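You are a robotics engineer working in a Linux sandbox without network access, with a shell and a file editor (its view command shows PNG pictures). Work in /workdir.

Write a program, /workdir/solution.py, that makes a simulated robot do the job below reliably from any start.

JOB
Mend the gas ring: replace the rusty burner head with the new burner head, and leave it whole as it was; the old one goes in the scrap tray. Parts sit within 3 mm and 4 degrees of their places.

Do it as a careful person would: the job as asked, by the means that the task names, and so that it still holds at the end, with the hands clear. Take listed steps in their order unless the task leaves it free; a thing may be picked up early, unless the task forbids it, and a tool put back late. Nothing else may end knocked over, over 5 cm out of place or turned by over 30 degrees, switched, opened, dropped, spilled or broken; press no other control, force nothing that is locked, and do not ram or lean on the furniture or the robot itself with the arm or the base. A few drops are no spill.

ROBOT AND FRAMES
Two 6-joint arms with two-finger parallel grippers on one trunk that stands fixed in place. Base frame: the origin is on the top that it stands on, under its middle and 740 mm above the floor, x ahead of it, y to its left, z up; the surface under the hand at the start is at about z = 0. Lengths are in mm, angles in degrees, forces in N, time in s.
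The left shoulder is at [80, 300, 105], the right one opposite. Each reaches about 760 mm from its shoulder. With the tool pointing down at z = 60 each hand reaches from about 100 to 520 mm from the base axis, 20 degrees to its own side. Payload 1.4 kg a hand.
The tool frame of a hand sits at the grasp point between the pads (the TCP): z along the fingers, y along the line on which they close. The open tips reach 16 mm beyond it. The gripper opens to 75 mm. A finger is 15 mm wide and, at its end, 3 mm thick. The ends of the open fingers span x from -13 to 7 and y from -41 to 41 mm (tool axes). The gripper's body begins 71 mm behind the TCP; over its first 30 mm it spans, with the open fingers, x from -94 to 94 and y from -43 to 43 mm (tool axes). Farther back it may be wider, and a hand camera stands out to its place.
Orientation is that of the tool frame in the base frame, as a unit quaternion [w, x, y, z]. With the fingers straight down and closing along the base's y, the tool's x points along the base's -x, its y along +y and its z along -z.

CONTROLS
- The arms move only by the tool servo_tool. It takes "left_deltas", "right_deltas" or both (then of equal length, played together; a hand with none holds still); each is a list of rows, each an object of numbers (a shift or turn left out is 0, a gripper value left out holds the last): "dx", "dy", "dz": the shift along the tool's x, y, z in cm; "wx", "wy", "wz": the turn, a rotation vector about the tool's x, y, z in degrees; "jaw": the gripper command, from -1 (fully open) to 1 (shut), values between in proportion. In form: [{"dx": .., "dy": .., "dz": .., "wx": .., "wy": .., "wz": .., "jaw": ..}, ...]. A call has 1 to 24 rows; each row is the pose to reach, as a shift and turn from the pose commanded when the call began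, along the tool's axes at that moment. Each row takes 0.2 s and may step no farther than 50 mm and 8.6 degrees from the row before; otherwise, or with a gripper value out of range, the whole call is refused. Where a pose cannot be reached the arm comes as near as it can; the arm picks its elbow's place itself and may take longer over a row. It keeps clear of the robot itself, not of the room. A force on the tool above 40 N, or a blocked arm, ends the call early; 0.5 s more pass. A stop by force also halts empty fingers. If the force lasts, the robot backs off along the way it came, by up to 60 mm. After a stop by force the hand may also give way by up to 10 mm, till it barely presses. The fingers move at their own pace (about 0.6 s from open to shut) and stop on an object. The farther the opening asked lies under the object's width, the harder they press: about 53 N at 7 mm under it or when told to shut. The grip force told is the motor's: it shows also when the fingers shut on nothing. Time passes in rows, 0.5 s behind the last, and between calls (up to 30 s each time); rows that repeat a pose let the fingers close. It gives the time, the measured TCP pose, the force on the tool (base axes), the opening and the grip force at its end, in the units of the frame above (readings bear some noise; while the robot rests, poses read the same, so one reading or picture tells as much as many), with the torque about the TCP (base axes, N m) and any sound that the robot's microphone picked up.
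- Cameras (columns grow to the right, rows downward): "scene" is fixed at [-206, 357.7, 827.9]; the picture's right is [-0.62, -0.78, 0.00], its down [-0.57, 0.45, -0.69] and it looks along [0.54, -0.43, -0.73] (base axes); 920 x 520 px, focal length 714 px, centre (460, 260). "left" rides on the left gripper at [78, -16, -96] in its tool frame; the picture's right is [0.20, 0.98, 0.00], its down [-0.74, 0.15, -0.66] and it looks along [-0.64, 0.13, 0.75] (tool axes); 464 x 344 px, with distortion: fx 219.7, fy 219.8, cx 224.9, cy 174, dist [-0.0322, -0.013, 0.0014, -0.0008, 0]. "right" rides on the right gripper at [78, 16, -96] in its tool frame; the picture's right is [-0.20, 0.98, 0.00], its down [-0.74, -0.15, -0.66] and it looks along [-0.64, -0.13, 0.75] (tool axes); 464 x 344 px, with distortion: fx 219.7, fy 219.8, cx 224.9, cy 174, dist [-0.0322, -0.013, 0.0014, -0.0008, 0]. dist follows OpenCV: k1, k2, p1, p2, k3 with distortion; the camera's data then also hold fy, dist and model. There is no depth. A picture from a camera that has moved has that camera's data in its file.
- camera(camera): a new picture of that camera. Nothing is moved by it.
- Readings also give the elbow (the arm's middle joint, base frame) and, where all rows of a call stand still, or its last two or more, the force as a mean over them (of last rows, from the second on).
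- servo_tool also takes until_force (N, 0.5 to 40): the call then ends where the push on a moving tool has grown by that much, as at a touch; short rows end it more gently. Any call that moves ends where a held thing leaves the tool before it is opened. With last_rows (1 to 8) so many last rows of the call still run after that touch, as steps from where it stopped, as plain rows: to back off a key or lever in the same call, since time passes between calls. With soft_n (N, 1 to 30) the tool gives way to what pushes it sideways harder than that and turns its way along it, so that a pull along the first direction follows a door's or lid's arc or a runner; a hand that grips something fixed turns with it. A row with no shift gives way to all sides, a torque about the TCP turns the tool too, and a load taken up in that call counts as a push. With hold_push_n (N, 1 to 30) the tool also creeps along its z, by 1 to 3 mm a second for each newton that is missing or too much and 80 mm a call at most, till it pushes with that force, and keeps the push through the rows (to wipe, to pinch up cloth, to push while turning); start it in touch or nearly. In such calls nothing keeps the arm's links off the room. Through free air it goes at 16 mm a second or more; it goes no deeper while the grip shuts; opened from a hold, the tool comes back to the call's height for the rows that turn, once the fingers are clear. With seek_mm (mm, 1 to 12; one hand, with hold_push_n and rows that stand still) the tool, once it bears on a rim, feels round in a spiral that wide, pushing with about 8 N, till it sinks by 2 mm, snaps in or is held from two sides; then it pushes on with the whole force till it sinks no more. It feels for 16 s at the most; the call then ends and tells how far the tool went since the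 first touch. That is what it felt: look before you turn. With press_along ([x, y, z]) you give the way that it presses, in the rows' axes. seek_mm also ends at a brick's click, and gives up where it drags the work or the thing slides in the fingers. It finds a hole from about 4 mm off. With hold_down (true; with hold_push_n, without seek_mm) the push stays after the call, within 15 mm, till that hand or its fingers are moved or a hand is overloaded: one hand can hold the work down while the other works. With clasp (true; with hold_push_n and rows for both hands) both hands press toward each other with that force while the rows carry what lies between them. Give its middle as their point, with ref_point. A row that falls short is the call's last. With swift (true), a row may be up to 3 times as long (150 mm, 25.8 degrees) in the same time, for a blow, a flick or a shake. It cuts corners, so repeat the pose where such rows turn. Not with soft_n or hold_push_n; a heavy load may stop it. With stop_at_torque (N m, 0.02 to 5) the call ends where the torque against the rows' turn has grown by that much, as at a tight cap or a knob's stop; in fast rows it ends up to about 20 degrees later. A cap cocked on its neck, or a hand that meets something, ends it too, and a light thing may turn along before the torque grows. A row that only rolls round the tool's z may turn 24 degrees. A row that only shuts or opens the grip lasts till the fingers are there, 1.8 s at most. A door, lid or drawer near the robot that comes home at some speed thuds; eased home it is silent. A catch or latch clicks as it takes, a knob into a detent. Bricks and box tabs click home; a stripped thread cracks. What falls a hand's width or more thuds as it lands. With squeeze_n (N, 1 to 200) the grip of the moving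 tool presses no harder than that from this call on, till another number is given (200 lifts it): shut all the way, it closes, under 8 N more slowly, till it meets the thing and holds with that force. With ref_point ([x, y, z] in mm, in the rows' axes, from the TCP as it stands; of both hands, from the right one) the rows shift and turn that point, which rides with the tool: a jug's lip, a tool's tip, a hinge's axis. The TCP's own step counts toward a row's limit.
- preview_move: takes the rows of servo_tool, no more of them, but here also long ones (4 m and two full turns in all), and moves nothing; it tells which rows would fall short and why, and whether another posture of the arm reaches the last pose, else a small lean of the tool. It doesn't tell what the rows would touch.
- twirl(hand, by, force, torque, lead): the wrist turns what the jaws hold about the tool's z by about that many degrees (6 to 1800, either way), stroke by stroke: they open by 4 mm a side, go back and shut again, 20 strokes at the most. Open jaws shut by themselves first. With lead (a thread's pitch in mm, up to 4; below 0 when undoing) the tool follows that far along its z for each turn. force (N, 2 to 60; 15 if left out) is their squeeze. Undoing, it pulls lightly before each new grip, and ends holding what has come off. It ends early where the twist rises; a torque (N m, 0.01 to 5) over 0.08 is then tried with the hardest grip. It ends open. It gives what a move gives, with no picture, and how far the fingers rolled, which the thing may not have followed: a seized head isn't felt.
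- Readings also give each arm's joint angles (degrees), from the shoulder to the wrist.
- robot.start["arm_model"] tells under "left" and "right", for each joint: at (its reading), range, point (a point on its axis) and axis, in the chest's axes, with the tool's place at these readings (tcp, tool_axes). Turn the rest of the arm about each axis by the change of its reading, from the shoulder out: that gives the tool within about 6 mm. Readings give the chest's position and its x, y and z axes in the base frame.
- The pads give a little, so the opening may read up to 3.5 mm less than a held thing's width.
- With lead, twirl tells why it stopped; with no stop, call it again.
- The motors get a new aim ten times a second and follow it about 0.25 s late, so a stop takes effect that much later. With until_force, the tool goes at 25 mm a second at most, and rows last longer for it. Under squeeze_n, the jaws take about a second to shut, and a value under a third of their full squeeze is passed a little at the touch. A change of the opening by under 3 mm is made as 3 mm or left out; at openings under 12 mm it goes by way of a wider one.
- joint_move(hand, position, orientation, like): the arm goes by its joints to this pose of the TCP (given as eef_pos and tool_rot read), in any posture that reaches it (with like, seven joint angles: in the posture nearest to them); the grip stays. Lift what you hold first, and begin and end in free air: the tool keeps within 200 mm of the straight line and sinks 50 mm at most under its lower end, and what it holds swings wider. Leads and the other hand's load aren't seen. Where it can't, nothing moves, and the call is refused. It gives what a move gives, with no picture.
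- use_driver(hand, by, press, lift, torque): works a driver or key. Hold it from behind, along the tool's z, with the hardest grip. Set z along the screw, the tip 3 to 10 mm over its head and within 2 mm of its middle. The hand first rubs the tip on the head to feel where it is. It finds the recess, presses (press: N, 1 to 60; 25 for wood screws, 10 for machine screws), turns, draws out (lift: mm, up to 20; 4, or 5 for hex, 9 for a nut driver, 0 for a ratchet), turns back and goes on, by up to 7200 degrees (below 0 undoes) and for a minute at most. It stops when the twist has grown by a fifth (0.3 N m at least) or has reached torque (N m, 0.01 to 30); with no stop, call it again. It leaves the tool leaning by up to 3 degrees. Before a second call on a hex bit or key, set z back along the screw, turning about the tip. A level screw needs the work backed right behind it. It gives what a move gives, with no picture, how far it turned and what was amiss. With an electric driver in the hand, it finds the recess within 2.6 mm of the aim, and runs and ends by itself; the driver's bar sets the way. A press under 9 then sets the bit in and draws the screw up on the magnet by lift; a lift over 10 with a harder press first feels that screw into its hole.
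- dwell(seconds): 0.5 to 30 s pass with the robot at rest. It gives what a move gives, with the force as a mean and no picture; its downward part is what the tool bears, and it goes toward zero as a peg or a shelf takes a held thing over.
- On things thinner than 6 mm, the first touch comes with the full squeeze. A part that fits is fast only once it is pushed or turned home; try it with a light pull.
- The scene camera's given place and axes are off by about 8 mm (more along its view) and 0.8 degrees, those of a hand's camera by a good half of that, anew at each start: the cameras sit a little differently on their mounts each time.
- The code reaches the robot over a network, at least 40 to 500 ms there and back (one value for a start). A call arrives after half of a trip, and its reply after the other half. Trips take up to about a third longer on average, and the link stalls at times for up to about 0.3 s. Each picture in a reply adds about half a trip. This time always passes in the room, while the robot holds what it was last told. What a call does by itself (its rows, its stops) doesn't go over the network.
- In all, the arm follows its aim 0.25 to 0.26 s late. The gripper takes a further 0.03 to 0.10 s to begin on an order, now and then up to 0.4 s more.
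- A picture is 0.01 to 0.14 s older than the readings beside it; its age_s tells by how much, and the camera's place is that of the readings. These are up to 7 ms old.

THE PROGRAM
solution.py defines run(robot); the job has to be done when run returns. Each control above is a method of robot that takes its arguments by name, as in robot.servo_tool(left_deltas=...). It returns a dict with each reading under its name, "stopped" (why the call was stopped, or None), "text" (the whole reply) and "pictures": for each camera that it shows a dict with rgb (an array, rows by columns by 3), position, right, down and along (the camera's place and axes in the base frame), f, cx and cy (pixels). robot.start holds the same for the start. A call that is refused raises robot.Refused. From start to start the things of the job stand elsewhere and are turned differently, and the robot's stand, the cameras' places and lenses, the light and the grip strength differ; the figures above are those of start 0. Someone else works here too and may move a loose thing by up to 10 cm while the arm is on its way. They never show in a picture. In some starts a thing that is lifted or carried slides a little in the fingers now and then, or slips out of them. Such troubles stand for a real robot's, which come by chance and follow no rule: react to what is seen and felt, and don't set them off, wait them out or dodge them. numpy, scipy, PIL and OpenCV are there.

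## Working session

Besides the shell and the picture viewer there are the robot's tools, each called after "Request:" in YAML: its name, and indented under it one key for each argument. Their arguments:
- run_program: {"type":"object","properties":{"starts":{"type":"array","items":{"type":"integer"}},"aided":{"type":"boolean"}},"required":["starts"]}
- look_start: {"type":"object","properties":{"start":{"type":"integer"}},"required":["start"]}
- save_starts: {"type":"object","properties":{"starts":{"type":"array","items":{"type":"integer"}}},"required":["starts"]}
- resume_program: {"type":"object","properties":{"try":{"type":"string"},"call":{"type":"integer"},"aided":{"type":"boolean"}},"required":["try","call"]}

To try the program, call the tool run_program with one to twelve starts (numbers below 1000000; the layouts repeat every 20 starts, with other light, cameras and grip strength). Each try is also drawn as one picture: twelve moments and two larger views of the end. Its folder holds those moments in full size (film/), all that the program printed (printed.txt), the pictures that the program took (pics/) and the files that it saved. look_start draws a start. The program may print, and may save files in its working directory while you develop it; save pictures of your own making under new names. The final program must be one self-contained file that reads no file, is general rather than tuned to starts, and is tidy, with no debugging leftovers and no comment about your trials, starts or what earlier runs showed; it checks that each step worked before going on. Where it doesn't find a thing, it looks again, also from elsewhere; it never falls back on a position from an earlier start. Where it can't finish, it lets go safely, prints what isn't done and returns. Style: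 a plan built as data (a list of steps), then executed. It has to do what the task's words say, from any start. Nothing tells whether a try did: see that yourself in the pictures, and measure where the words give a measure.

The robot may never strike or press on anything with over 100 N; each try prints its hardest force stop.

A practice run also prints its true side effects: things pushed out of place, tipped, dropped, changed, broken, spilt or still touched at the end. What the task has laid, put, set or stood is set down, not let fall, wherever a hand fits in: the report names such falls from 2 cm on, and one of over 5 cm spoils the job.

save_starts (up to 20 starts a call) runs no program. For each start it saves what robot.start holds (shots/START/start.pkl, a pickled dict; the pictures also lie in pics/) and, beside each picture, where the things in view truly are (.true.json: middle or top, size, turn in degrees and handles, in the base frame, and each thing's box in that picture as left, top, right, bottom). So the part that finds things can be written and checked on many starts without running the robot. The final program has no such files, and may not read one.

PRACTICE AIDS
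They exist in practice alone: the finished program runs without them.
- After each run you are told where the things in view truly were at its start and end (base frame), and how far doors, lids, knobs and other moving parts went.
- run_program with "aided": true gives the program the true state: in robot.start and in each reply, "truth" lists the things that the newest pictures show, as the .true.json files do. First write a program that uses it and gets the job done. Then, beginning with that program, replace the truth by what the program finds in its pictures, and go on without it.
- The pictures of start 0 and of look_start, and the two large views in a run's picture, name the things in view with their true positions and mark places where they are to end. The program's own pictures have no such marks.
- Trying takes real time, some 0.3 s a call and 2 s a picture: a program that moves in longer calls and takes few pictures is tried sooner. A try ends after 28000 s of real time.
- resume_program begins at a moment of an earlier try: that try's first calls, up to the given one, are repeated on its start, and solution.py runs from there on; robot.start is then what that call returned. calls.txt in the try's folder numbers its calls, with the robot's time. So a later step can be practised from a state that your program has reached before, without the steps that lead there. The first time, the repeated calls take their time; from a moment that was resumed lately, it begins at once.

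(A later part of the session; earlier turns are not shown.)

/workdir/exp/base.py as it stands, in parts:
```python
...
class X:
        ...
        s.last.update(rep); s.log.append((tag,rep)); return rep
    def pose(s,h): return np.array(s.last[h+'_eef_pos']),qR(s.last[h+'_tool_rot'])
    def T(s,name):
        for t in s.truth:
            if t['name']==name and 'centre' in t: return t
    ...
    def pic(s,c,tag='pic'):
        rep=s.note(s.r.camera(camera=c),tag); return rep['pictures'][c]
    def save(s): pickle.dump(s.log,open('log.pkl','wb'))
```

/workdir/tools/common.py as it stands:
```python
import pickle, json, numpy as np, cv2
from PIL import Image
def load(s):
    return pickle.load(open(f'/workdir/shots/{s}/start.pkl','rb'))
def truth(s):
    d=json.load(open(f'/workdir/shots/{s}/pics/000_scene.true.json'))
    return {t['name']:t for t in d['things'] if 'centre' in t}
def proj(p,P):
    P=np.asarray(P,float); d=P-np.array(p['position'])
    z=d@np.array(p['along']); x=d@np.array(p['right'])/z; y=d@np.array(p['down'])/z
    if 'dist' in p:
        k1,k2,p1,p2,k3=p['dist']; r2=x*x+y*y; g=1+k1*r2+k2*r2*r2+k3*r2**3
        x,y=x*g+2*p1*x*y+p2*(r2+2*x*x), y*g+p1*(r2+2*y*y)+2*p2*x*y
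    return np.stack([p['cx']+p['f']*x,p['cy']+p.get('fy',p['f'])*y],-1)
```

Request:
run_program:
  starts: [1,8,18]
  aided: true

```text
start 1: the program ran to its end; ended at 59 s after 52 calls; force stops 0; side effects: none; picture: runs/003_start1/film.png
truly, at the start (base frame, mm): gas ring middle [336.0, 72.0, 39.0], turned -60.0 degrees; new burner head middle [267.0, -199.0, 17.0], turned 33.0 degrees; flame ring middle [326.0, 66.0, 94.0], turned -60.0 degrees; burner cap middle [326.0, 66.0, 99.0], turned -60.0 degrees; pan support middle [326.0, 66.0, 93.0], turned -60.0 degrees; rusty burner head middle [326.0, 66.0, 79.0], turned -60.0 degrees; scrap tray top [450.0, -299.0, 4.0], turned -117.0 degrees; scrap tray middle [450.0, -299.0, 16.0], turned -117.0 degrees; leaflet middle [632.0, 132.0, 133.0], turned -88.0 degrees; gas ring knob middle [254.0, -45.0, 34.0], turned to 0.0 degrees (shut 0.0, open 90.0)
truly, at the end (base frame, mm): gas ring middle [336.0, 72.0, 39.0], turned -60.0 degrees; new burner head middle [267.0, -199.0, 17.0], turned 33.0 degrees; flame ring middle [326.0, 66.0, 94.0], turned -60.0 degrees; burner cap middle [326.0, 66.0, 99.0], turned -60.0 degrees; pan support middle [326.0, 66.0, 93.0], turned -60.0 degrees; rusty burner head middle [326.0, 66.0, 79.0], turned -60.0 degrees; scrap tray top [450.0, -299.0, 4.0], turned -117.0 degrees; gas ring knob middle [254.0, -45.0, 34.0], turned to 0.0 degrees (shut 0.0, open 90.0); scrap tray middle [450.0, -299.0, 16.0], turned -117.0 degrees; leaflet middle [632.0, 132.0, 133.0], turned -88.0 degrees; tube lid middle [292.0, -800.0, 15.0], turned 90.0 degrees; bamboo tube middle [382.0, -810.0, 35.0], turned -120.0 degrees
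truly, parts that move: gas ring knob turns from 0 (shut) to 90 (open) degrees: 0 at the start, 0 to 0 on the way, 0 at the end
go left t 1.4 to [367.4 296.9 161.9] err [-0.1  0.   1. ] [-0.2  0.1 -0.1] F [0.6, 1.0, 0.1] gap 75.0 0.1 None
go left t 3.7 to [250. 420. 160.] err [ 0.  -0.5 -1.3] [ 0.2 -0.1  0.1] F [0.4, 0.5, -0.7] gap 75.0 0.1 None
go left t 5.5 to [250. 420.  70.] err [-0.8 -1.3  1.1] [ 0.1 -0.3  0.1] F [0.9, 0.5, -0.1] gap 75.0 0.0 None
jaw -1 75.0 0.1
jaw -0.5 56.1 0.1
jaw 0 38.0 0.1
jaw 0.5 18.9 0.1
jaw 0.85 6.1 0.1
jaw 1 0.0 44.7
jaw -1 75.0 0.0
go left t 18.5 to [250. 420. 160.] err [ 0.7  0.4 -1.1] [-0.2  0.4 -0.1] F [-1.0, -0.8, -0.7] gap 75.0 0.1 None
go right t 19.9 to [ 368.2 -296.4  168.8] err [ 0.7  0.  -0.2] [0.2 0.4 0. ] F [-0.5, -0.3, 0.6] gap 75.0 0.0 None
go right t 22.2 to [ 250. -420.  160.] err [ 1.  -1.6 -0.6] [-0.4 -0.6  0.1] F [-0.3, 0.0, 0.4] gap 75.0 0.1 None
go right t 24.0 to [ 250. -420.   70.] err [-1.7  1.8  0.3] [-0.2 -0.3 -0.1] F [-0.8, 0.2, -0.8] gap 75.0 0.1 None
jaw -1 75.0 0.2
jaw -0.5 56.1 0.0
jaw 0 38.0 0.1
jaw 0.5 18.9 0.0
jaw 0.85 6.1 0.1
jaw 1 0.0 44.3
jaw -1 75.0 0.1
go right t 37.2 to [ 250. -420.  160.] err [-0.4 -0.6  0.4] [ 0.4  0.6 -0. ] F [0.6, 0.8, -0.7] gap 75.0 0.1 None
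go left t 40.9 to [311.   79.2 165. ] err [1.  3.2 0.5] [ 0.4 -0.4  0.5] F [-0.1, -0.4, 0.3] gap 75.0 0.1 None
go left t 42.3 to [281.  105.6 160. ] err [-0.7 -1.3  1.2] [-0.1 -0.1 -0.1] F [1.1, -1.2, 1.4] gap 75.0 0.0 None
go left t 44.0 to [281.  105.6 170. ] err [-0.7 -0.9 -1. ] [-0.   0.3 -0. ] F [0.3, -1.4, 0.2] gap 75.0 0.0 None
go left t 45.4 to [250.9 132.1 170. ] err [ 0.8 -0.2  0. ] [ 0.2  0.3 -0. ] F [0.3, -1.2, -0.1] gap 75.0 0.1 None
go left t 47.1 to [307.4 135.7 170. ] err [-0.6  0.4 -1.1] [-0.1 -0.4 -0.3] F [-0.4, 0.4, -0.3] gap 75.0 0.0 None
go left t 48.9 to [254.5  75.6 170. ] err [2.5 1.  0.2] [-0.2  0.2  0.1] F [0.2, 0.9, -1.1] gap 75.0 0.1 None
go left t 51.6 to [311.   79.2 165. ] err [-3.2 -2.1  1.1] [ 0.1 -0.3  0.2] F [-0.3, 0.8, 0.4] gap 75.0 0.0 None
go left t 55.6 to [311.   79.2 165. ] err [ 1.1  1.4 -1.6] [ 0.3  0.3 -0.8] F [-0.2, -0.4, 0.2] gap 75.0 0.2 None
go left t 58.3 to [311.   79.2 165. ] err [0.5 0.2 1.3] [-0.5  0.   1. ] F [-0.1, 0.5, 0.1] gap 75.0 0.0 None

start 8: the program ran to its end; ended at 62 s after 52 calls; force stops 0; side effects: none; picture: runs/003_start8/film.png
truly, at the start (base frame, mm): gas ring middle [264.0, 9.0, 39.0], turned -47.0 degrees; new burner head middle [470.0, -277.0, 17.0], turned -75.0 degrees; flame ring middle [255.0, 1.0, 94.0], turned -47.0 degrees; burner cap middle [255.0, 1.0, 99.0], turned -47.0 degrees; pan support middle [255.0, 1.0, 93.0], turned -47.0 degrees; rusty burner head middle [255.0, 1.0, 79.0], turned -47.0 degrees; scrap tray top [520.0, -412.0, 4.0], turned -88.0 degrees; scrap tray middle [520.0, -412.0, 16.0], turned -88.0 degrees; gas ring knob middle [209.0, -123.0, 34.0], turned to 0.0 degrees (shut 0.0, open 90.0); leaflet middle [589.0, 74.0,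 133.0], turned -84.0 degrees
truly, at the end (base frame, mm): gas ring middle [264.0, 9.0, 39.0], turned -47.0 degrees; new burner head middle [470.0, -277.0, 17.0], turned -75.0 degrees; flame ring middle [255.0, 1.0, 94.0], turned -47.0 degrees; burner cap middle [255.0, 1.0, 99.0], turned -47.0 degrees; pan support middle [255.0, 1.0, 93.0], turned -47.0 degrees; rusty burner head middle [255.0, 1.0, 79.0], turned -47.0 degrees; scrap tray top [520.0, -412.0, 4.0], turned -88.0 degrees; gas ring knob middle [209.0, -123.0, 34.0], turned to 0.0 degrees (shut 0.0, open 90.0); scrap tray middle [520.0, -412.0, 16.0], turned -88.0 degrees; leaflet middle [589.0, 74.0, 133.0], turned -84.0 degrees
truly, parts that move: gas ring knob turns from 0 (shut) to 90 (open) degrees: 0 at the start, 0 to 0 on the way, 0 at the end
go left t 1.4 to [366.6 297.3 162.2] err [-0.8 -0.2  0.1] [0.  0.3 0. ] F [-0.1, 0.0, -0.2] gap 75.0 0.0 None
go left t 3.7 to [250. 420. 160.] err [1.5 1.  0.4] [ 0.1 -0.3  0.2] F [-0.9, 0.7, 0.6] gap 75.0 0.0 None
go left t 5.6 to [250. 420.  70.] err [-0.2 -0.7 -0.4] [-0.   0.1 -0.1] F [-1.1, -1.1, -0.4] gap 75.0 0.1 None
jaw -1 75.0 0.1
jaw -0.5 56.0 0.1
jaw 0 38.1 0.0
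jaw 0.5 19.0 0.1
jaw 0.85 6.1 0.0
jaw 1 0.0 42.9
jaw -1 75.0 0.1
go left t 19.6 to [250. 420. 160.] err [-0.3 -0.8  0. ] [-0.2  0.3 -0.2] F [0.2, -1.2, -0.7] gap 75.0 0.1 None
go right t 21.1 to [ 368.3 -296.6  168.6] err [-0.3 -0.4 -0.9] [ 0.3  0.2 -0.2] F [0.4, 0.4, 0.3] gap 75.0 0.0 None
go right t 23.4 to [ 250. -420.  160.] err [ 1.8 -2.3  0.2] [-0.3 -0.3  0.4] F [0.3, 0.0, 0.4] gap 75.0 0.1 None
go right t 25.3 to [ 250. -420.   70.] err [-2.9  1.7  0.5] [-0.  -0.2 -0.3] F [-1.0, 0.7, -0.5] gap 75.0 0.1 None
jaw -1 75.0 0.2
jaw -0.5 56.0 0.1
jaw 0 38.1 0.1
jaw 0.5 19.0 0.0
jaw 0.85 6.1 0.0
jaw 1 0.0 43.1
jaw -1 74.6 0.1
go right t 39.0 to [ 250. -420.  160.] err [ 0.7  0.8 -1.5] [ 0.4  0.2 -0. ] F [0.2, 0.0, 0.5] gap 74.6 0.2 None
go left t 43.3 to [244.1  17.8 165. ] err [ 3.1  0.7 -1.3] [-0.  -0.2  0.5] F [0.4, -1.5, 0.6] gap 75.0 0.1 None
go left t 44.9 to [222.2  51.3 160. ] err [ 0.1 -2.3 -1.5] [ 0.3  0.1 -0.3] F [0.5, 0.2, -1.3] gap 75.0 0.0 None
go left t 46.6 to [222.2  51.3 170. ] err [-1.3  0.9  1.3] [-0.2  0.2  0.3] F [0.1, 0.1, 0.6] gap 75.0 0.1 None
go left t 48.1 to [200.4  84.8 170. ] err [ 0.2 -0.4  0.1] [-0.  -0.   0.1] F [0.4, -1.9, 0.9] gap 75.0 0.0 None
go left t 49.9 to [255.7  73.1 170. ] err [-1.4 -0.1 -0.3] [-0.2 -0.2 -0.3] F [0.8, -0.4, 0.1] gap 75.0 0.1 None
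go left t 51.9 to [188.7  29.4 170. ] err [0.7 0.9 1.8] [-0.1  0.3 -0. ] F [0.5, -0.5, 0.5] gap 75.0 0.2 None
go left t 54.6 to [244.1  17.8 165. ] err [-0.6  0.1 -0.6] [-0.1  0.  -0.2] F [0.1, -0.3, -0.5] gap 75.0 0.1 None
go left t 58.9 to [244.1  17.8 165. ] err [ 1.5 -0.4 -0.9] [ 0.8  0.  -0.1] F [-1.0, -0.4, 0.2] gap 75.0 0.1 None
go left t 61.7 to [244.1  17.8 165. ] err [-1.2  1.   0.6] [-0.6 -0.   0.4] F [0.0, 1.0, 0.3] gap 75.0 0.1 None

start 18: the program ran to its end; ended at 62 s after 52 calls; force stops 0; side effects: none; picture: runs/003_start18/film.png
truly, at the start (base frame, mm): gas ring middle [247.0, 17.0, 39.0], turned -110.0 degrees; new burner head middle [279.0, -221.0, 17.0], turned -133.0 degrees; flame ring middle [236.0, 21.0, 94.0], turned -110.0 degrees; burner cap middle [236.0, 21.0, 99.0], turned -110.0 degrees; pan support middle [236.0, 21.0, 93.0], turned -110.0 degrees; rusty burner head middle [236.0, 21.0, 79.0], turned -110.0 degrees; scrap tray top [481.0, -292.0, 4.0], turned -116.0 degrees; scrap tray middle [481.0, -292.0, 16.0], turned -116.0 degrees; leaflet middle [612.0, 151.0, 133.0], turned -95.0 degrees; gas ring knob middle [104.0, 6.0, 34.0], turned to 0.0 degrees (shut 0.0, open 90.0)
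truly, at the end (base frame, mm): gas ring middle [247.0, 17.0, 39.0], turned -110.0 degrees; new burner head middle [279.0, -221.0, 17.0], turned -133.0 degrees; flame ring middle [236.0, 21.0, 94.0], turned -110.0 degrees; burner cap middle [236.0, 21.0, 99.0], turned -110.0 degrees; pan support middle [236.0, 21.0, 93.0], turned -110.0 degrees; rusty burner head middle [236.0, 21.0, 79.0], turned -110.0 degrees; scrap tray top [481.0, -292.0, 4.0], turned -116.0 degrees; gas ring knob middle [104.0, 6.0, 34.0], turned to 0.0 degrees (shut 0.0, open 90.0); scrap tray middle [481.0, -292.0, 16.0], turned -116.0 degrees; leaflet middle [612.0, 151.0, 133.0], turned -95.0 degrees
truly, parts that move: gas ring knob turns from 0 (shut) to 90 (open) degrees: 0 at the start, 0 to 0 on the way, 0 at the end
go left t 1.4 to [367.4 296.7 164.3] err [-0.7  0.  -1.8] [ 0.   0.5 -0.1] F [0.3, 1.3, 0.7] gap 75.1 0.0 None
go left t 3.7 to [250. 420. 160.] err [0.6 1.3 1.3] [ 0.1 -0.5  0.2] F [1.6, 0.3, 1.2] gap 75.1 0.0 None
go left t 5.6 to [250. 420.  70.] err [-1.7 -1.2 -0.2] [-0.  -0.1  0.3] F [-1.2, 0.0, 1.4] gap 75.1 0.1 None
jaw -1 75.1 0.1
jaw -0.5 56.0 0.0
jaw 0 38.0 0.1
jaw 0.5 19.1 0.1
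jaw 0.85 5.9 0.1
jaw 1 0.0 42.8
jaw -1 74.5 0.1
go left t 19.4 to [250. 420. 160.] err [ 1.  -0.6 -1. ] [-0.4  0.5 -0.3] F [0.4, -0.1, 0.3] gap 74.5 0.0 None
go right t 20.9 to [ 366.8 -296.9  171.1] err [ 0.8 -0.4 -0.6] [0.1 0.3 0. ] F [0.7, -0.4, 0.3] gap 75.1 0.0 None
go right t 23.2 to [ 250. -420.  160.] err [ 0.5 -0.7 -0.3] [-0.2 -0.2 -0.2] F [1.0, -0.1, 0.2] gap 75.1 0.2 None
go right t 25.1 to [ 250. -420.   70.] err [-1.6  1.6  1.6] [ 0.  -0.2  0.1] F [0.4, 0.5, -0.5] gap 75.1 0.2 None
jaw -1 75.1 0.0
jaw -0.5 56.0 0.1
jaw 0 38.0 0.1
jaw 0.5 19.1 0.1
jaw 0.85 5.9 0.1
jaw 1 0.0 42.0
jaw -1 74.9 0.0
go right t 38.8 to [ 250. -420.  160.] err [ 0.8 -0.9 -1.7] [0.2 0.3 0.2] F [0.7, -0.3, 0.1] gap 74.9 0.0 None
go left t 42.9 to [225.3  37.9 165. ] err [ 1.8  0.9 -0.4] [-0.1 -0.4  0.3] F [-0.3, 1.7, -1.0] gap 74.5 0.0 None
go left t 44.4 to [204.   71.7 160. ] err [ 0.3 -0.9 -0.1] [ 0.4 -0.1 -0.1] F [0.2, -0.9, 0.5] gap 74.5 0.0 None
go left t 46.1 to [204.   71.7 170. ] err [-0.4  0.4  1. ] [ 0.3  0.3 -0.1] F [-0.2, -0.7, 1.0] gap 74.5 0.1 None
go left t 47.7 to [182.6 105.6 170. ] err [ 0.2 -0.3 -0.1] [-0.5  0.1  0.1] F [0.1, 0.5, 0.7] gap 74.5 0.1 None
go left t 49.4 to [237.8  93.1 170. ] err [-0.9 -0.7 -1.4] [ 0.1 -0.3  0. ] F [-1.6, 0.9, -0.5] gap 74.5 0.1 None
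go left t 51.3 to [170.2  50.4 170. ] err [0.7 0.6 1.5] [-0.1  0.3 -0.2] F [-0.1, 0.0, 0.5] gap 74.5 0.0 None
go left t 54.2 to [225.3  37.9 165. ] err [-1.6 -0.1 -0.7] [-0.  -0.1  0.2] F [-0.2, -0.2, -0.3] gap 74.5 0.1 None
go left t 58.5 to [225.3  37.9 165. ] err [-0.  -0.4 -0.6] [ 0.3  0.  -0.5] F [0.4, -1.9, 1.3] gap 74.5 0.2 None
go left t 61.3 to [225.3  37.9 165. ] err [1.4 2.1 0.9] [-0.3  0.1  0.8] F [-0.5, 0.0, -0.3] gap 74.5 0.1 None
```

```bash
cd /workdir; python - <<'E'
import sys; sys.path.insert(0,'tools')
from common import *
log=pickle.load(open('runs/003_start8/log.pkl','rb'))
W=Image.new('RGB',(1800,1120))
for j,h in enumerate(('left','right')):
    pics=[r['pictures'][h] for t,r in log if t=='fingers' and h in r['pictures']]
    for i,k in enumerate((0,4)):
        im=cv2.resize((255*(pics[k]['rgb'][115:301,75:375]/255.)**0.55).astype(np.uint8),None,fx=3,fy=3,interpolation=cv2.INTER_CUBIC)
        for u in range(80,375,20): cv2.putText(im,str(u),((u-75)*3-10,12),0,0.35,(255,0,0)); cv2.line(im,((u-75)*3+1,14),((u-75)*3+1,20),(255,0,0))
        for v in range(120,300,20): cv2.putText(im,str(v),(0,(v-115)*3+4),0,0.35,(255,0,0))
        W.paste(Image.fromarray(im),(900*i,560*j))
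W.save('/tmp/a.png')
E
```

```text
(no output)
```

View /tmp/a.png

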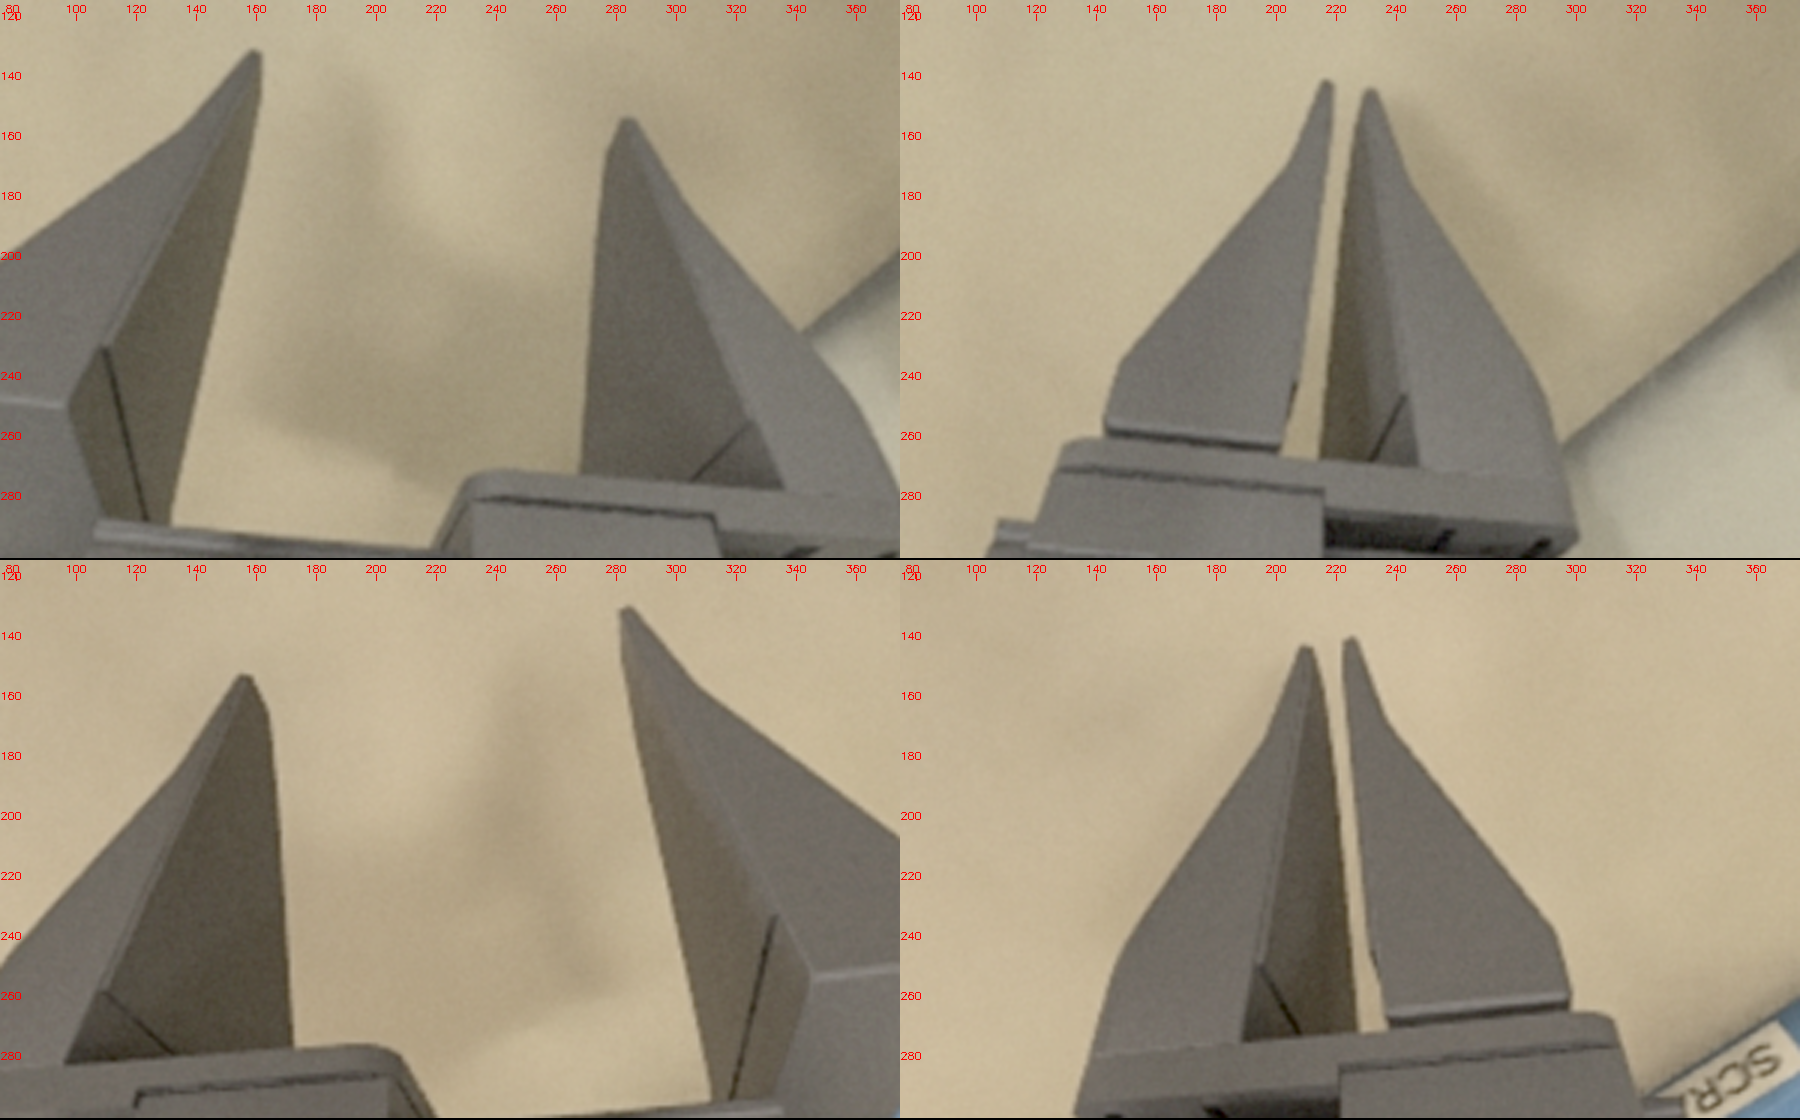

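```bash
cd /workdir; mkdir -p src; cat > src/a_geometry.py <<'E'
from dataclasses import dataclass

import cv2
import numpy as np
from scipy.optimize import least_squares
from scipy.spatial.transform import Rotation

# ---------------------------------------------------------------- geometry

UP = np.array([0.0, 0.0, 1.0])


def frame(position=(0, 0, 0), rotation=None):
    pose = np.eye(4)
    pose[:3, 3] = position
    if rotation is not None:
        pose[:3, :3] = rotation
    return pose


def turn(vector):
    """Rotation matrix of a rotation vector in degrees."""
    return Rotation.from_rotvec(vector, degrees=True).as_matrix()


def turn_of(rotation):
    return Rotation.from_matrix(rotation).as_rotvec(degrees=True)


def upright(position, yaw=0.0):
    return frame(position, turn(UP * yaw))


def inverse(pose):
    return frame(-pose[:3, :3].T @ pose[:3, 3], pose[:3, :3].T)


def apply(pose, points):
    return np.asarray(points, float) @ pose[:3, :3].T + pose[:3, 3]


def nudge(step):
    """Pose of a six-vector: shift in mm, then turn in degrees."""
    return frame(step[:3], turn(step[3:]))


def nudge_of(pose):
    return np.r_[pose[:3, 3], turn_of(pose[:3, :3])]


def shifted(pose, shift):
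    return frame(pose[:3, 3] + shift, pose[:3, :3])


def unit(vectors):
    vectors = np.asarray(vectors, float)
    return vectors / np.maximum(np.linalg.norm(vectors, axis=-1, keepdims=True), 1e-9)


def heading(vector):
    return float(np.degrees(np.arctan2(vector[1], vector[0])))


def toward(angle):
    return np.array([np.cos(np.radians(angle)), np.sin(np.radians(angle)), 0.0])


def wrap(angle, period=360.0):
    return (angle + period / 2) % period - period / 2


def tilt_of(pose):
    return float(np.degrees(np.arccos(np.clip(pose[2, 2], -1, 1))))


def apart(a, b):
    """Horizontal distance of two points."""
    return float(np.hypot(a[0] - b[0], a[1] - b[1]))

E
cat > src/b_shapes.py <<'E'

# ---------------------------------------------------------------- shapes

# How an edge shows: (colour channel, sign of the step going outward; 0 for either sign).
BRIGHTNESS, WARMTH, REDNESS = range(3)
DARK, PALE, ANY = (BRIGHTNESS, 1), (BRIGHTNESS, -1), (BRIGHTNESS, 0)
BRASS, STEEL, RUST = (WARMTH, -1), (WARMTH, 1), (REDNESS, -1)


class Shape:
    """A rigid part: sample points on its edges, and the solids that hide what lies behind."""

    def __init__(self):
        self.edges = np.zeros((0, 16))
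        self.lathes, self.blocks = [], []

    def _edge(self, points, tangents, face_a, face_b, look, outline):
        columns = [np.broadcast_to(v, points.shape) for v in (points, tangents, face_a, face_b)]
        tail = np.broadcast_to([*look, outline, len(self.edges)], (len(points), 4))
        self.edges = np.vstack([self.edges, np.hstack(columns + [tail])])

    def lathe(self, profile, outlines=None, creases=None):
        """Add a solid of revolution; its (r, z) corners run counter-clockwise.

        Outlines count only where they bound the solid in the picture, creases only inside it.
        """
        profile = np.array(profile, float)
        low, high, reach = profile[:, 1].min(), profile[:, 1].max(), profile[:, 0].max()
        inside = np.zeros((int(4 * (high - low)) + 2, int(4 * reach) + 2), np.uint8)
        cv2.fillPoly(inside, [np.round(4 * (profile - [0, low])).astype(np.int32)], 1)
        self.lathes.append((inside.astype(bool), low, high, reach))
        sides = unit(np.roll(profile, -1, 0) - profile)
        for outline, looks in ((1, outlines or {}), (0, creases or {})):
            for index, look in looks.items():
                radius, height = profile[index]
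                count = 64 if radius < 30 else 96 if radius < 60 else 144
                angle = np.arange(count) * 2 * np.pi / count
                radial = np.c_[np.cos(angle), np.sin(angle), 0 * angle]
                faces = [radial * dz - UP * dr for dr, dz in (sides[index - 1], sides[index])]
                self._edge(radial * radius + UP * height, np.cross(UP, radial), *faces, look, outline)
        return self

    def block(self, first, second, look=None, counts=(0, 0, 0)):
        """Add the convex solid between two quadrilaterals; counts: samples on each, and between."""
        corners = np.array([*first, *second], float)
        quads = [(0, 1, 2, 3), (4, 5, 6, 7)] + [(i, (i + 1) % 4, (i + 1) % 4 + 4, i + 4) for i in range(4)]
        middles = np.array([corners[list(q)].mean(0) for q in quads])
        normals = unit([np.cross(corners[c] - corners[a], corners[d] - corners[b]) for a, b, c, d in quads])
        normals *= np.sign(np.sum(normals * (middles - corners.mean(0)), 1))[:, None]
        self.blocks.append((normals, np.sum(normals * middles, 1)))
        for i in range(4):
            j = (i + 1) % 4
            lines = ((i, j, 0, i + 2), (i + 4, j + 4, 1, i + 2), (i, i + 4, i + 2, (i - 1) % 4 + 2))
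            for count, (a, b, face_a, face_b) in zip(counts, lines):
                if count:
                    along = corners[b] - corners[a]
                    points = corners[a] + np.outer((np.arange(count) + 0.5) / count, along)
                    self._edge(points, unit(along), normals[face_a], normals[face_b], look, 1)
        return self

    def blocks_rays(self, starts, rays, length):
        """Which rays meet the part within that length."""
        hit = np.zeros(len(starts), bool)
        for normals, offsets in self.blocks:
            room, rate = offsets - starts @ normals.T, rays @ normals.T
            when = room / np.where(np.abs(rate) < 1e-9, 1e-9, rate)
            enter = np.where(rate < 0, when, 0).max(1).clip(0)
            hit |= enter < np.minimum(np.where(rate >= 0, when, np.inf).min(1), length)
        for inside, low, high, reach in self.lathes:
            rise = np.where(np.abs(rays[:, 2]) < 1e-3, 1e-3, rays[:, 2])
            ends = np.sort((np.array([low, high]) - starts[:, 2:]) / rise[:, None], 1)
            ends = np.clip(ends, 0, np.broadcast_to(length, len(starts))[:, None])
            steps = ends[:, :1] + (ends[:, 1:] - ends[:, :1]) * np.linspace(0.01, 0.99, 30)
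            path = starts[:, None] + steps[..., None] * rays[:, None]
            row = np.round(4 * (path[..., 2] - low)).astype(int).clip(0, inside.shape[0] - 1)
            column = np.round(4 * np.hypot(path[..., 0], path[..., 1]).clip(0, reach + 1)).astype(int)
            met = inside[row, column.clip(0, inside.shape[1] - 1)] & (column < inside.shape[1])
            hit |= met.any(1) & (ends[:, 1] > ends[:, 0])
        return hit


def rectangle(x0, x1, y0, y1, z):
    return np.array([[x0, y0, z], [x1, y0, z], [x1, y1, z], [x0, y1, z]], float)

E
cat > src/d_fit.py <<'E'

# ---------------------------------------------------------------- fitting shapes to pictures

class Picture:
    """A camera's picture with its lens model and its colour channels."""

    def __init__(self, data):
        self.rgb = np.asarray(data["rgb"], np.float32)
        self.size = np.array(self.rgb.shape[1::-1])
        self.focal = np.array([data["f"], data.get("fy", data["f"])])
        self.centre = np.array([data["cx"], data["cy"]]) - 0.5
        self.lens = np.array(data.get("dist", np.zeros(5)), float)
        axes = np.column_stack([data["right"], data["down"], data["along"]])
        self.told = frame(data["position"], Rotation.from_matrix(axes).as_matrix())
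        red, green, blue = np.moveaxis(self.rgb, 2, 0)
        light = (red + green + blue) / 3
        self.channels = np.dstack([light, (red + green) / 2 - blue, 1.5 * (red - green)])
        self.channels[..., 1:] = cv2.GaussianBlur(self.channels[..., 1:], (0, 0), 0.6)

    def project(self, points):
        depth = np.maximum(points[..., 2], 1.0)
        x, y = points[..., 0] / depth, points[..., 1] / depth
        k1, k2, p1, p2, k3 = self.lens
        r2 = np.minimum(x * x + y * y, 2.5)
        gain = 1 + r2 * (k1 + r2 * (k2 + r2 * k3))
        bent = [x * gain + 2 * p1 * x * y + p2 * (r2 + 2 * x * x), y * gain + 2 * p2 * x * y + p1 * (r2 + 2 * y * y)]
        return np.stack(bent, -1) * self.focal + self.centre

    def rays(self, pixels):
        pixels = np.asarray(pixels, float)
        rays = np.concatenate([(pixels - self.centre) / self.focal, np.ones_like(pixels[..., :1])], -1)
        for _ in range(5):
            rays[..., :2] += (pixels - self.project(rays)) / self.focal
        return unit(rays)

    def contains(self, pixels, margin=0):
        return np.all((pixels >= margin) & (pixels <= self.size - 1 - margin), -1)

    def sample(self, image, pixels):
        pixels = pixels.astype(np.float32)
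        return cv2.remap(image, pixels[..., 0], pixels[..., 1], cv2.INTER_LINEAR, borderMode=cv2.BORDER_REPLICATE)


def visible_edges(picture, shape, pose, others=()):
    """Indices of the edge samples that show; poses are in the camera's frame."""
    edges = shape.edges
    points, face_a, face_b = edges[:, :3], edges[:, 6:9], edges[:, 9:12]
    eye = inverse(pose)[:3, 3]
    rays, length = unit(eye - points), np.linalg.norm(eye - points, axis=1)
    front_a, front_b = np.sum(face_a * rays, 1), np.sum(face_b * rays, 1)
    shown = np.where(edges[:, 14] > 0, front_a * front_b < 0, np.minimum(front_a, front_b) > 0.2)
    seen = apply(pose, points)
    shown &= (seen[:, 2] > 20) & picture.contains(picture.project(seen), 3)
    index = np.flatnonzero(shown)
    starts, rays, length = (points + 0.6 * unit(face_a + face_b))[index], rays[index], length[index]
    hidden = shape.blocks_rays(starts, rays, length)
    dark = (edges[index, 12] == BRIGHTNESS) & (edges[index, 13] > 0) & (edges[index, 14] > 0)
    if dark.any() and shape.blocks:
        hidden[dark] |= shape.blocks_rays(starts[dark], -rays[dark], 1e3)
    for other, other_pose in others:
        relative = inverse(other_pose) @ pose
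        hidden |= other.blocks_rays(apply(relative, starts), rays @ relative[:3, :3].T, length)
    return index[~hidden]


def edge_pixels(picture, edges, pose):
    """Where edge samples lie in the picture, and their outward normals there."""
    pixels = picture.project(apply(pose, edges[:, :3]))
    along = unit(picture.project(apply(pose, edges[:, :3] + 0.2 * edges[:, 3:6])) - pixels)
    normals = along[:, ::-1] * [1, -1]
    outward = picture.project(apply(pose, edges[:, :3] + 0.2 * (edges[:, 6:9] + edges[:, 9:12]))) - pixels
    return pixels, normals * np.where(np.sum(normals * outward, 1) < 0, -1, 1)[:, None]


def find_steps(picture, edges, pixels, normals, window):
    """Offset (px, along the normal) and contrast of the best colour step near each sample."""
    offsets = np.arange(-window - 1.5, window + 1.6, 0.5)
    lines = pixels[:, None] + offsets[:, None] * normals[:, None]
    across = (normals[:, ::-1] * [1, -1])[:, None]
    profiles = sum(picture.sample(picture.channels, lines + side * across) for side in (-1, 0, 1)) / 3
    rows = np.arange(len(edges))
    values = profiles[rows, :, edges[:, 12].astype(int)]
    slope = (values[:, 4:] + values[:, 3:-1] - values[:, 1:-3] - values[:, :-4]) / 2
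    slope = np.where(edges[:, 13:14] == 0, np.abs(slope), slope * edges[:, 13:14])
    contrast = (slope / (profiles[:, 2:-2, 0] + 25))[:, 1:-1]
    before, here, after = slope[:, :-2], slope[:, 1:-1], slope[:, 2:]
    offsets = offsets[3:-3]
    merit = np.sqrt(contrast.clip(0, 0.5)) * np.exp(-0.5 * (offsets / (0.8 * window)) ** 2)
    merit *= (here >= before) & (here > after)
    best = merit.argmax(1)
    a, b, c = before[rows, best], here[rows, best], after[rows, best]
    fine = 0.25 * (c - a) / np.maximum(2 * b - a - c, 1e-3)
    return offsets[best] + fine.clip(-0.3, 0.3), np.where(merit[rows, best] > 0, contrast[rows, best], 0)


def strength(contrast):
    return np.clip((contrast - 0.035) / 0.09, 0, 1)


@dataclass
class Fit:
    pose: np.ndarray     # of the part, in the camera's frame
    score: float         # share of the expected edge that is there
    count: int           # number of edge samples in view
    weight: np.ndarray   # information matrix of the pose, in the part's axes


def refine(picture, shape, pose, spread, others=(), windows=(5, 4, 3, 2, 2, 1.5), prior=None):
    """Fit a shape's pose; spread is how far (mm, degrees, in its axes) it may lie from the prior."""
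    prior = pose if prior is None else prior
    stiffness = np.diag(1 / np.asarray(spread, float) ** 2)
    probes = [nudge(0.01 * axis) for axis in np.eye(6)]
    for number, window in enumerate(windows):
        if number % 3 == 0:
            edges = shape.edges[visible_edges(picture, shape, pose, others)]
            if len(edges) < 12:
                return Fit(pose, 0.0, len(edges), np.zeros((6, 6)))
        pixels, normals = edge_pixels(picture, edges, pose)
        offsets, contrast = find_steps(picture, edges, pixels, normals, window)
        slopes = np.column_stack([
            np.sum((picture.project(apply(pose @ probe, edges[:, :3])) - pixels) * normals, 1) / 0.01
            for probe in probes])
        astray, step = nudge_of(inverse(prior) @ pose), np.zeros(6)
        for scale in (0.6, 0.4, 0.3, 0.3):
            weights = strength(contrast) / (1 + ((offsets - slopes @ step) / (scale * window)) ** 2) ** 2
            weight = slopes.T @ (slopes * weights[:, None])
            step = np.linalg.solve(weight + stiffness, slopes.T @ (weights * offsets) - stiffness @ astray)
        pose = pose @ nudge(step)
    agree = strength(contrast) * np.exp(-0.5 * ((offsets - slopes @ step) / 0.7) ** 2)
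    return Fit(pose, float(agree.mean()), len(edges), weight)


def slide(picture, shape, pose, radius, others=(), tries=3):
    """The poses, slid across the picture by up to radius px, at which the edges agree best."""
    edges = shape.edges[visible_edges(picture, shape, pose, others)]
    if len(edges) < 12:
        return [pose]
    edges = edges[::len(edges) // 300 + 1]
    pixels, normals = edge_pixels(picture, edges, pose)
    soft = cv2.GaussianBlur(picture.channels, (0, 0), 1.3)
    slopes = np.stack(np.gradient(soft, axis=(1, 0)), -1) / (soft[..., :1, None] + 25)
    span = np.arange(-radius, radius + 1, 2)
    grid = np.stack(np.meshgrid(span, span), -1).reshape(-1, 2)
    spots = np.round(pixels[:, None] + grid).astype(int)
    column, row = np.moveaxis(spots.clip(0, picture.size - 1), 2, 0)
    slope = np.sum(slopes[row, column, edges[:, 12:13].astype(int)] * normals[:, None], -1)
    slope = np.where(edges[:, 13:14] == 0, 0.5 * np.abs(slope), slope * edges[:, 13:14])
    merit = (slope.clip(-0.02, 0.06) * picture.contains(spots)).mean(0)
    middle = apply(pose, edges[:, :3].mean(0))
    poses = []
    for _ in range(tries):
        best = grid[merit.argmax()]
        merit[np.abs(grid - best).max(1) <= 6] = -1
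        ray = picture.rays(picture.project(middle) + best)
        poses.append(shifted(pose, ray * np.linalg.norm(middle) - middle))
    return poses


def search(picture, shape, pose, spread, radius, others=(), tries=3):
    """Best fit of a shape that is expected within radius px of a pose."""
    starts = slide(picture, shape, pose, radius, others, tries)
    fits = [refine(picture, shape, start, spread, others, prior=pose) for start in starts]
    best = max(fits, key=lambda fit: fit.score * np.sqrt(fit.count))
    return refine(picture, shape, best.pose, spread, others, (3, 2, 1.5, 1.5), pose)

E
cat > tools/eng.py <<'E'
import sys,glob,pickle,json
sys.path.insert(0,'/workdir/tools')
from PIL import Image
for _f in ('a_geometry','b_shapes','c_parts','d_fit'):
    try: exec(open(f'/workdir/src/{_f}.py').read())
    except FileNotFoundError: pass
from common import load,truth
def draw(pic,items,sc=2,gam=0.65,crop=None):
    im=cv2.resize((255*(pic.rgb/255.)**gam).astype(np.uint8),None,fx=sc,fy=sc,interpolation=cv2.INTER_CUBIC)
    for shape,pose,others in items:
        e=shape.edges[visible_edges(pic,shape,pose,others)]
        if not len(e): continue
        px,n=edge_pixels(pic,e,pose); o,c=find_steps(pic,e,px,n,1.5)
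        for u,oo,cc in zip(px,o,c):
            col=(0,255,0) if strength(cc)>0.4 and abs(oo)<0.8 else (255,0,0)
            x,y=np.round((u+0.5)*sc-0.5).astype(int); im[max(y,0):y+1+(sc>2),max(x,0):x+1+(sc>1)]=col
    if crop is not None: im=im[crop[1]*sc:crop[3]*sc,crop[0]*sc:crop[2]*sc]
    return im
def sheet(ims,cols,out='/tmp/a.png'):
    h=max(i.shape[0] for i in ims); w=max(i.shape[1] for i in ims)
    W=Image.new('RGB',(w*cols,h*((len(ims)+cols-1)//cols)))
    for i,im in enumerate(ims): W.paste(Image.fromarray(im),((i%cols)*w,(i//cols)*h))
    W.save(out)
def toolpose(r,h):
    q=r[h+'_tool_rot']; return frame(r[h+'_eef_pos'],Rotation.from_quat([q[1],q[2],q[3],q[0]]).as_matrix())
def shots(run,tag=None):
    """(hand, Picture, reading dict, tag)"""
    last={}; out=[]
    for t,r in pickle.load(open(f'/workdir/runs/{run}/log.pkl','rb')):
        last={**last,**r}
        for h,p in r.get('pictures',{}).items():
            if tag is None or t==tag: out.append((h,Picture(p),last,t))
    return out
def bundle(build,dims,views,free,rounds=(5,4,3,2,2,1.5),dsig=3.0,verbose=True):
    """views: list of dict(pic,key,pose[dict key->pose shared],args,others). build(dims,*args)->Shape."""
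    dims=dict(dims); d0=dict(dims); poses={v['key']:v['pose'] for v in views}; keys=list(poses); spread={v['key']:np.array(v.get('spread',[30]*3+[10]*3),float) for v in views}; p0=dict(poses)
    for w in rounds:
        n=len(free)+6*len(keys); H=np.zeros((n,n)); g=np.zeros(n); cache={}; sc=[]
        for v in views:
            a=v.get('args',())
            if a not in cache: cache[a]=(build(dims,*a),[build({**dims,k:dims[k]+0.02},*a) for k in free])
            sh,alt=cache[a]; pic=v['pic']; pose=poses[v['key']]; pre=v.get('pre',np.eye(4))
            idx=visible_edges(pic,sh,pre@pose,v.get('others',())); e=sh.edges[idx]
            px,nr=edge_pixels(pic,e,pre@pose); o,c=find_steps(pic,e,px,nr,w); wt=strength(c)/(1+(o/(0.5*w))**2)**2
            J=[np.sum((pic.project(apply(pre@pose,s.edges[idx,:3]))-px)*nr,1)/0.02 for s in alt]+[np.sum((pic.project(apply(pre@pose@nudge(0.01*x),e[:,:3]))-px)*nr,1)/0.01 for x in np.eye(6)]
            J=np.array(J).T; k=len(free)+6*keys.index(v['key']); ii=np.r_[np.arange(len(free)),k+np.arange(6)].astype(int)
            H[np.ix_(ii,ii)]+=J.T@(J*wt[:,None]); g[ii]+=J.T@(wt*o); sc.append((strength(c)*np.exp(-0.5*(o/0.7)**2)).mean())
        for i,k in enumerate(free): H[i,i]+=1/dsig**2; g[i]-=(dims[k]-d0[k])/dsig**2
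        for j,k in enumerate(keys):
            ii=len(free)+6*j+np.arange(6); H[ii,ii]+=1/spread[k]**2; g[ii]-=nudge_of(inverse(p0[k])@poses[k])/spread[k]**2
        x=np.linalg.solve(H,g)
        for i,k in enumerate(free): dims[k]+=x[i]
        for j,k in enumerate(keys): poses[k]=poses[k]@nudge(x[len(free)+6*j:][:6])
    C=np.sqrt(np.diag(np.linalg.inv(H)))
    if verbose: print('score %.2f min %.2f'%(np.mean(sc),np.min(sc)),' '.join('%s=%.2f(%.2f)'%(k,dims[k],C[i]) for i,k in enumerate(free)))
    return dims,poses
E
cat > tools/cal_fingers.py <<'E'
from eng import *
def build(d,gap):
    s=Shape()
    def sect(z,t,sg):
        f=(16-z)/60; y=sg*gap/2
        xf=d['f0']+(d['f1']-d['f0'])*f; xb=d['b0']+(d['b1']-d['b0'])*f
        return np.array([[xb,y,z],[xf,y,z],[xf-d['cut']*t/25,y+sg*t,z],[xb,y+sg*t,z]])
    for sg in (-1,1):
        s.block(sect(16,d['t0'],sg),sect(d['zk'],d['t1'],sg),DARK,(3,0,10))
        s.block(sect(d['zk'],d['t1'],sg),sect(-34,d['t2'],sg),DARK,(0,0,18))
    return s
def mount(h):
    sg=1 if h=='left' else -1
    R=np.column_stack([[sg*0.203,0.979,0],[-0.738,sg*0.153,-0.657],[-0.643,sg*0.1335,0.754]])
    return frame([78,-sg*16.1,-96.2],Rotation.from_matrix(R).as_matrix())
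dims=dict(f0=2,f1=14,b0=-6,b1=-22,t0=2.5,t1=6,t2=24,zk=0,cut=0)
if __name__=='__main__':
    views=[]
    for run in ('003_start1','003_start8','003_start18'):
        for h,pic,r,t in shots(run,'fingers'):
            g=r[h+'_finger_gap']
            if g>70: pose=search(pic,build(dims,g),inverse(mount(h)),[4,4,4,.5,.5,.5],16).pose
            if g>3: views.append(dict(pic=pic,key=(run,h),pose=pose,args=(g,),spread=[5,5,5,.5,.5,.5],h=h))
    for it in range(3):
        dims,poses=bundle(build,dims,views,list(dims),(6,5,4,3,2,2,1.5),dsig=5)
        # re-centre the prior on the nominal mount
        for v in views: v['pose']=frame(poses[v['key']][:3,3],inverse(mount(v['h']))[:3,:3])
    for k,p in poses.items(): print(k,np.round(nudge_of(mount(k[1])@p),2))
    sheet([draw(v['pic'],[(build(dims,*v['args']),poses[v['key']],())],3,crop=(75,115,375,300)) for v in (views[10],views[13],views[15],views[19])],2)
    offs=[]
    for s in range(20):
        d=load(s)
        for h in ('left','right'):
            f=search(Picture(d['pictures'][h]),build(dims,d[h+'_finger_gap']),inverse(mount(h)),[4,4,4,.4,.4,.4],16); offs.append(np.r_[nudge_of(mount(h)@f.pose),f.score])
    offs=np.array(offs); np.set_printoptions(precision=2,suppress=True)
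    print(offs[::2].mean(0),offs[1::2].mean(0),offs.std(0),offs[:,-1].min())
E
cd tools; time python cal_fingers.py
```

```text
score 0.52 min 0.44 f0=10.31(1.61) f1=1.84(1.93) b0=2.00(1.61) b1=-38.89(1.65) t0=2.32(0.13) t1=4.56(0.25) t2=17.32(0.22) zk=4.50(0.86) cut=-19.70(1.42)
score 0.76 min 0.68 f0=14.63(1.59) f1=-4.17(1.79) b0=2.91(1.61) b1=-39.09(1.64) t0=2.02(0.06) t1=7.98(0.11) t2=16.86(0.16) zk=-9.82(0.35) cut=-25.42(1.15)
score 0.76 min 0.68 f0=14.71(1.59) f1=-5.40(1.80) b0=3.06(1.61) b1=-38.92(1.64) t0=1.98(0.06) t1=8.03(0.11) t2=16.84(0.16) zk=-9.92(0.36) cut=-27.19(1.16)
('003_start1', 'left') [-5.36 -2.04 -9.5   0.17  0.11  0.49]
('003_start1', 'right') [-7.63 -1.6  -1.58  0.68  0.1   0.17]
('003_start8', 'left') [-9.93 -1.1   0.81  0.2  -0.27  0.45]
('003_start8', 'right') [-6.83 -2.69 -1.63  0.06 -0.01 -0.01]
('003_start18', 'left') [-4.62 -1.99 -1.33 -0.08  0.28  0.21]
('003_start18', 'right') [-10.94   1.34  -6.58  -0.07  -0.13  -0.02]
[-9.01 -2.08 -2.49  0.02  0.08  0.08  0.67] [-8.08  1.33 -2.27 -0.02  0.09 -0.09  0.67] [2.69 3.14 3.28 0.17 0.07 0.14 0.18] 0.1891203863603169
real	0m10.297s
user	0m8.872s
sys	0m0.474s
```

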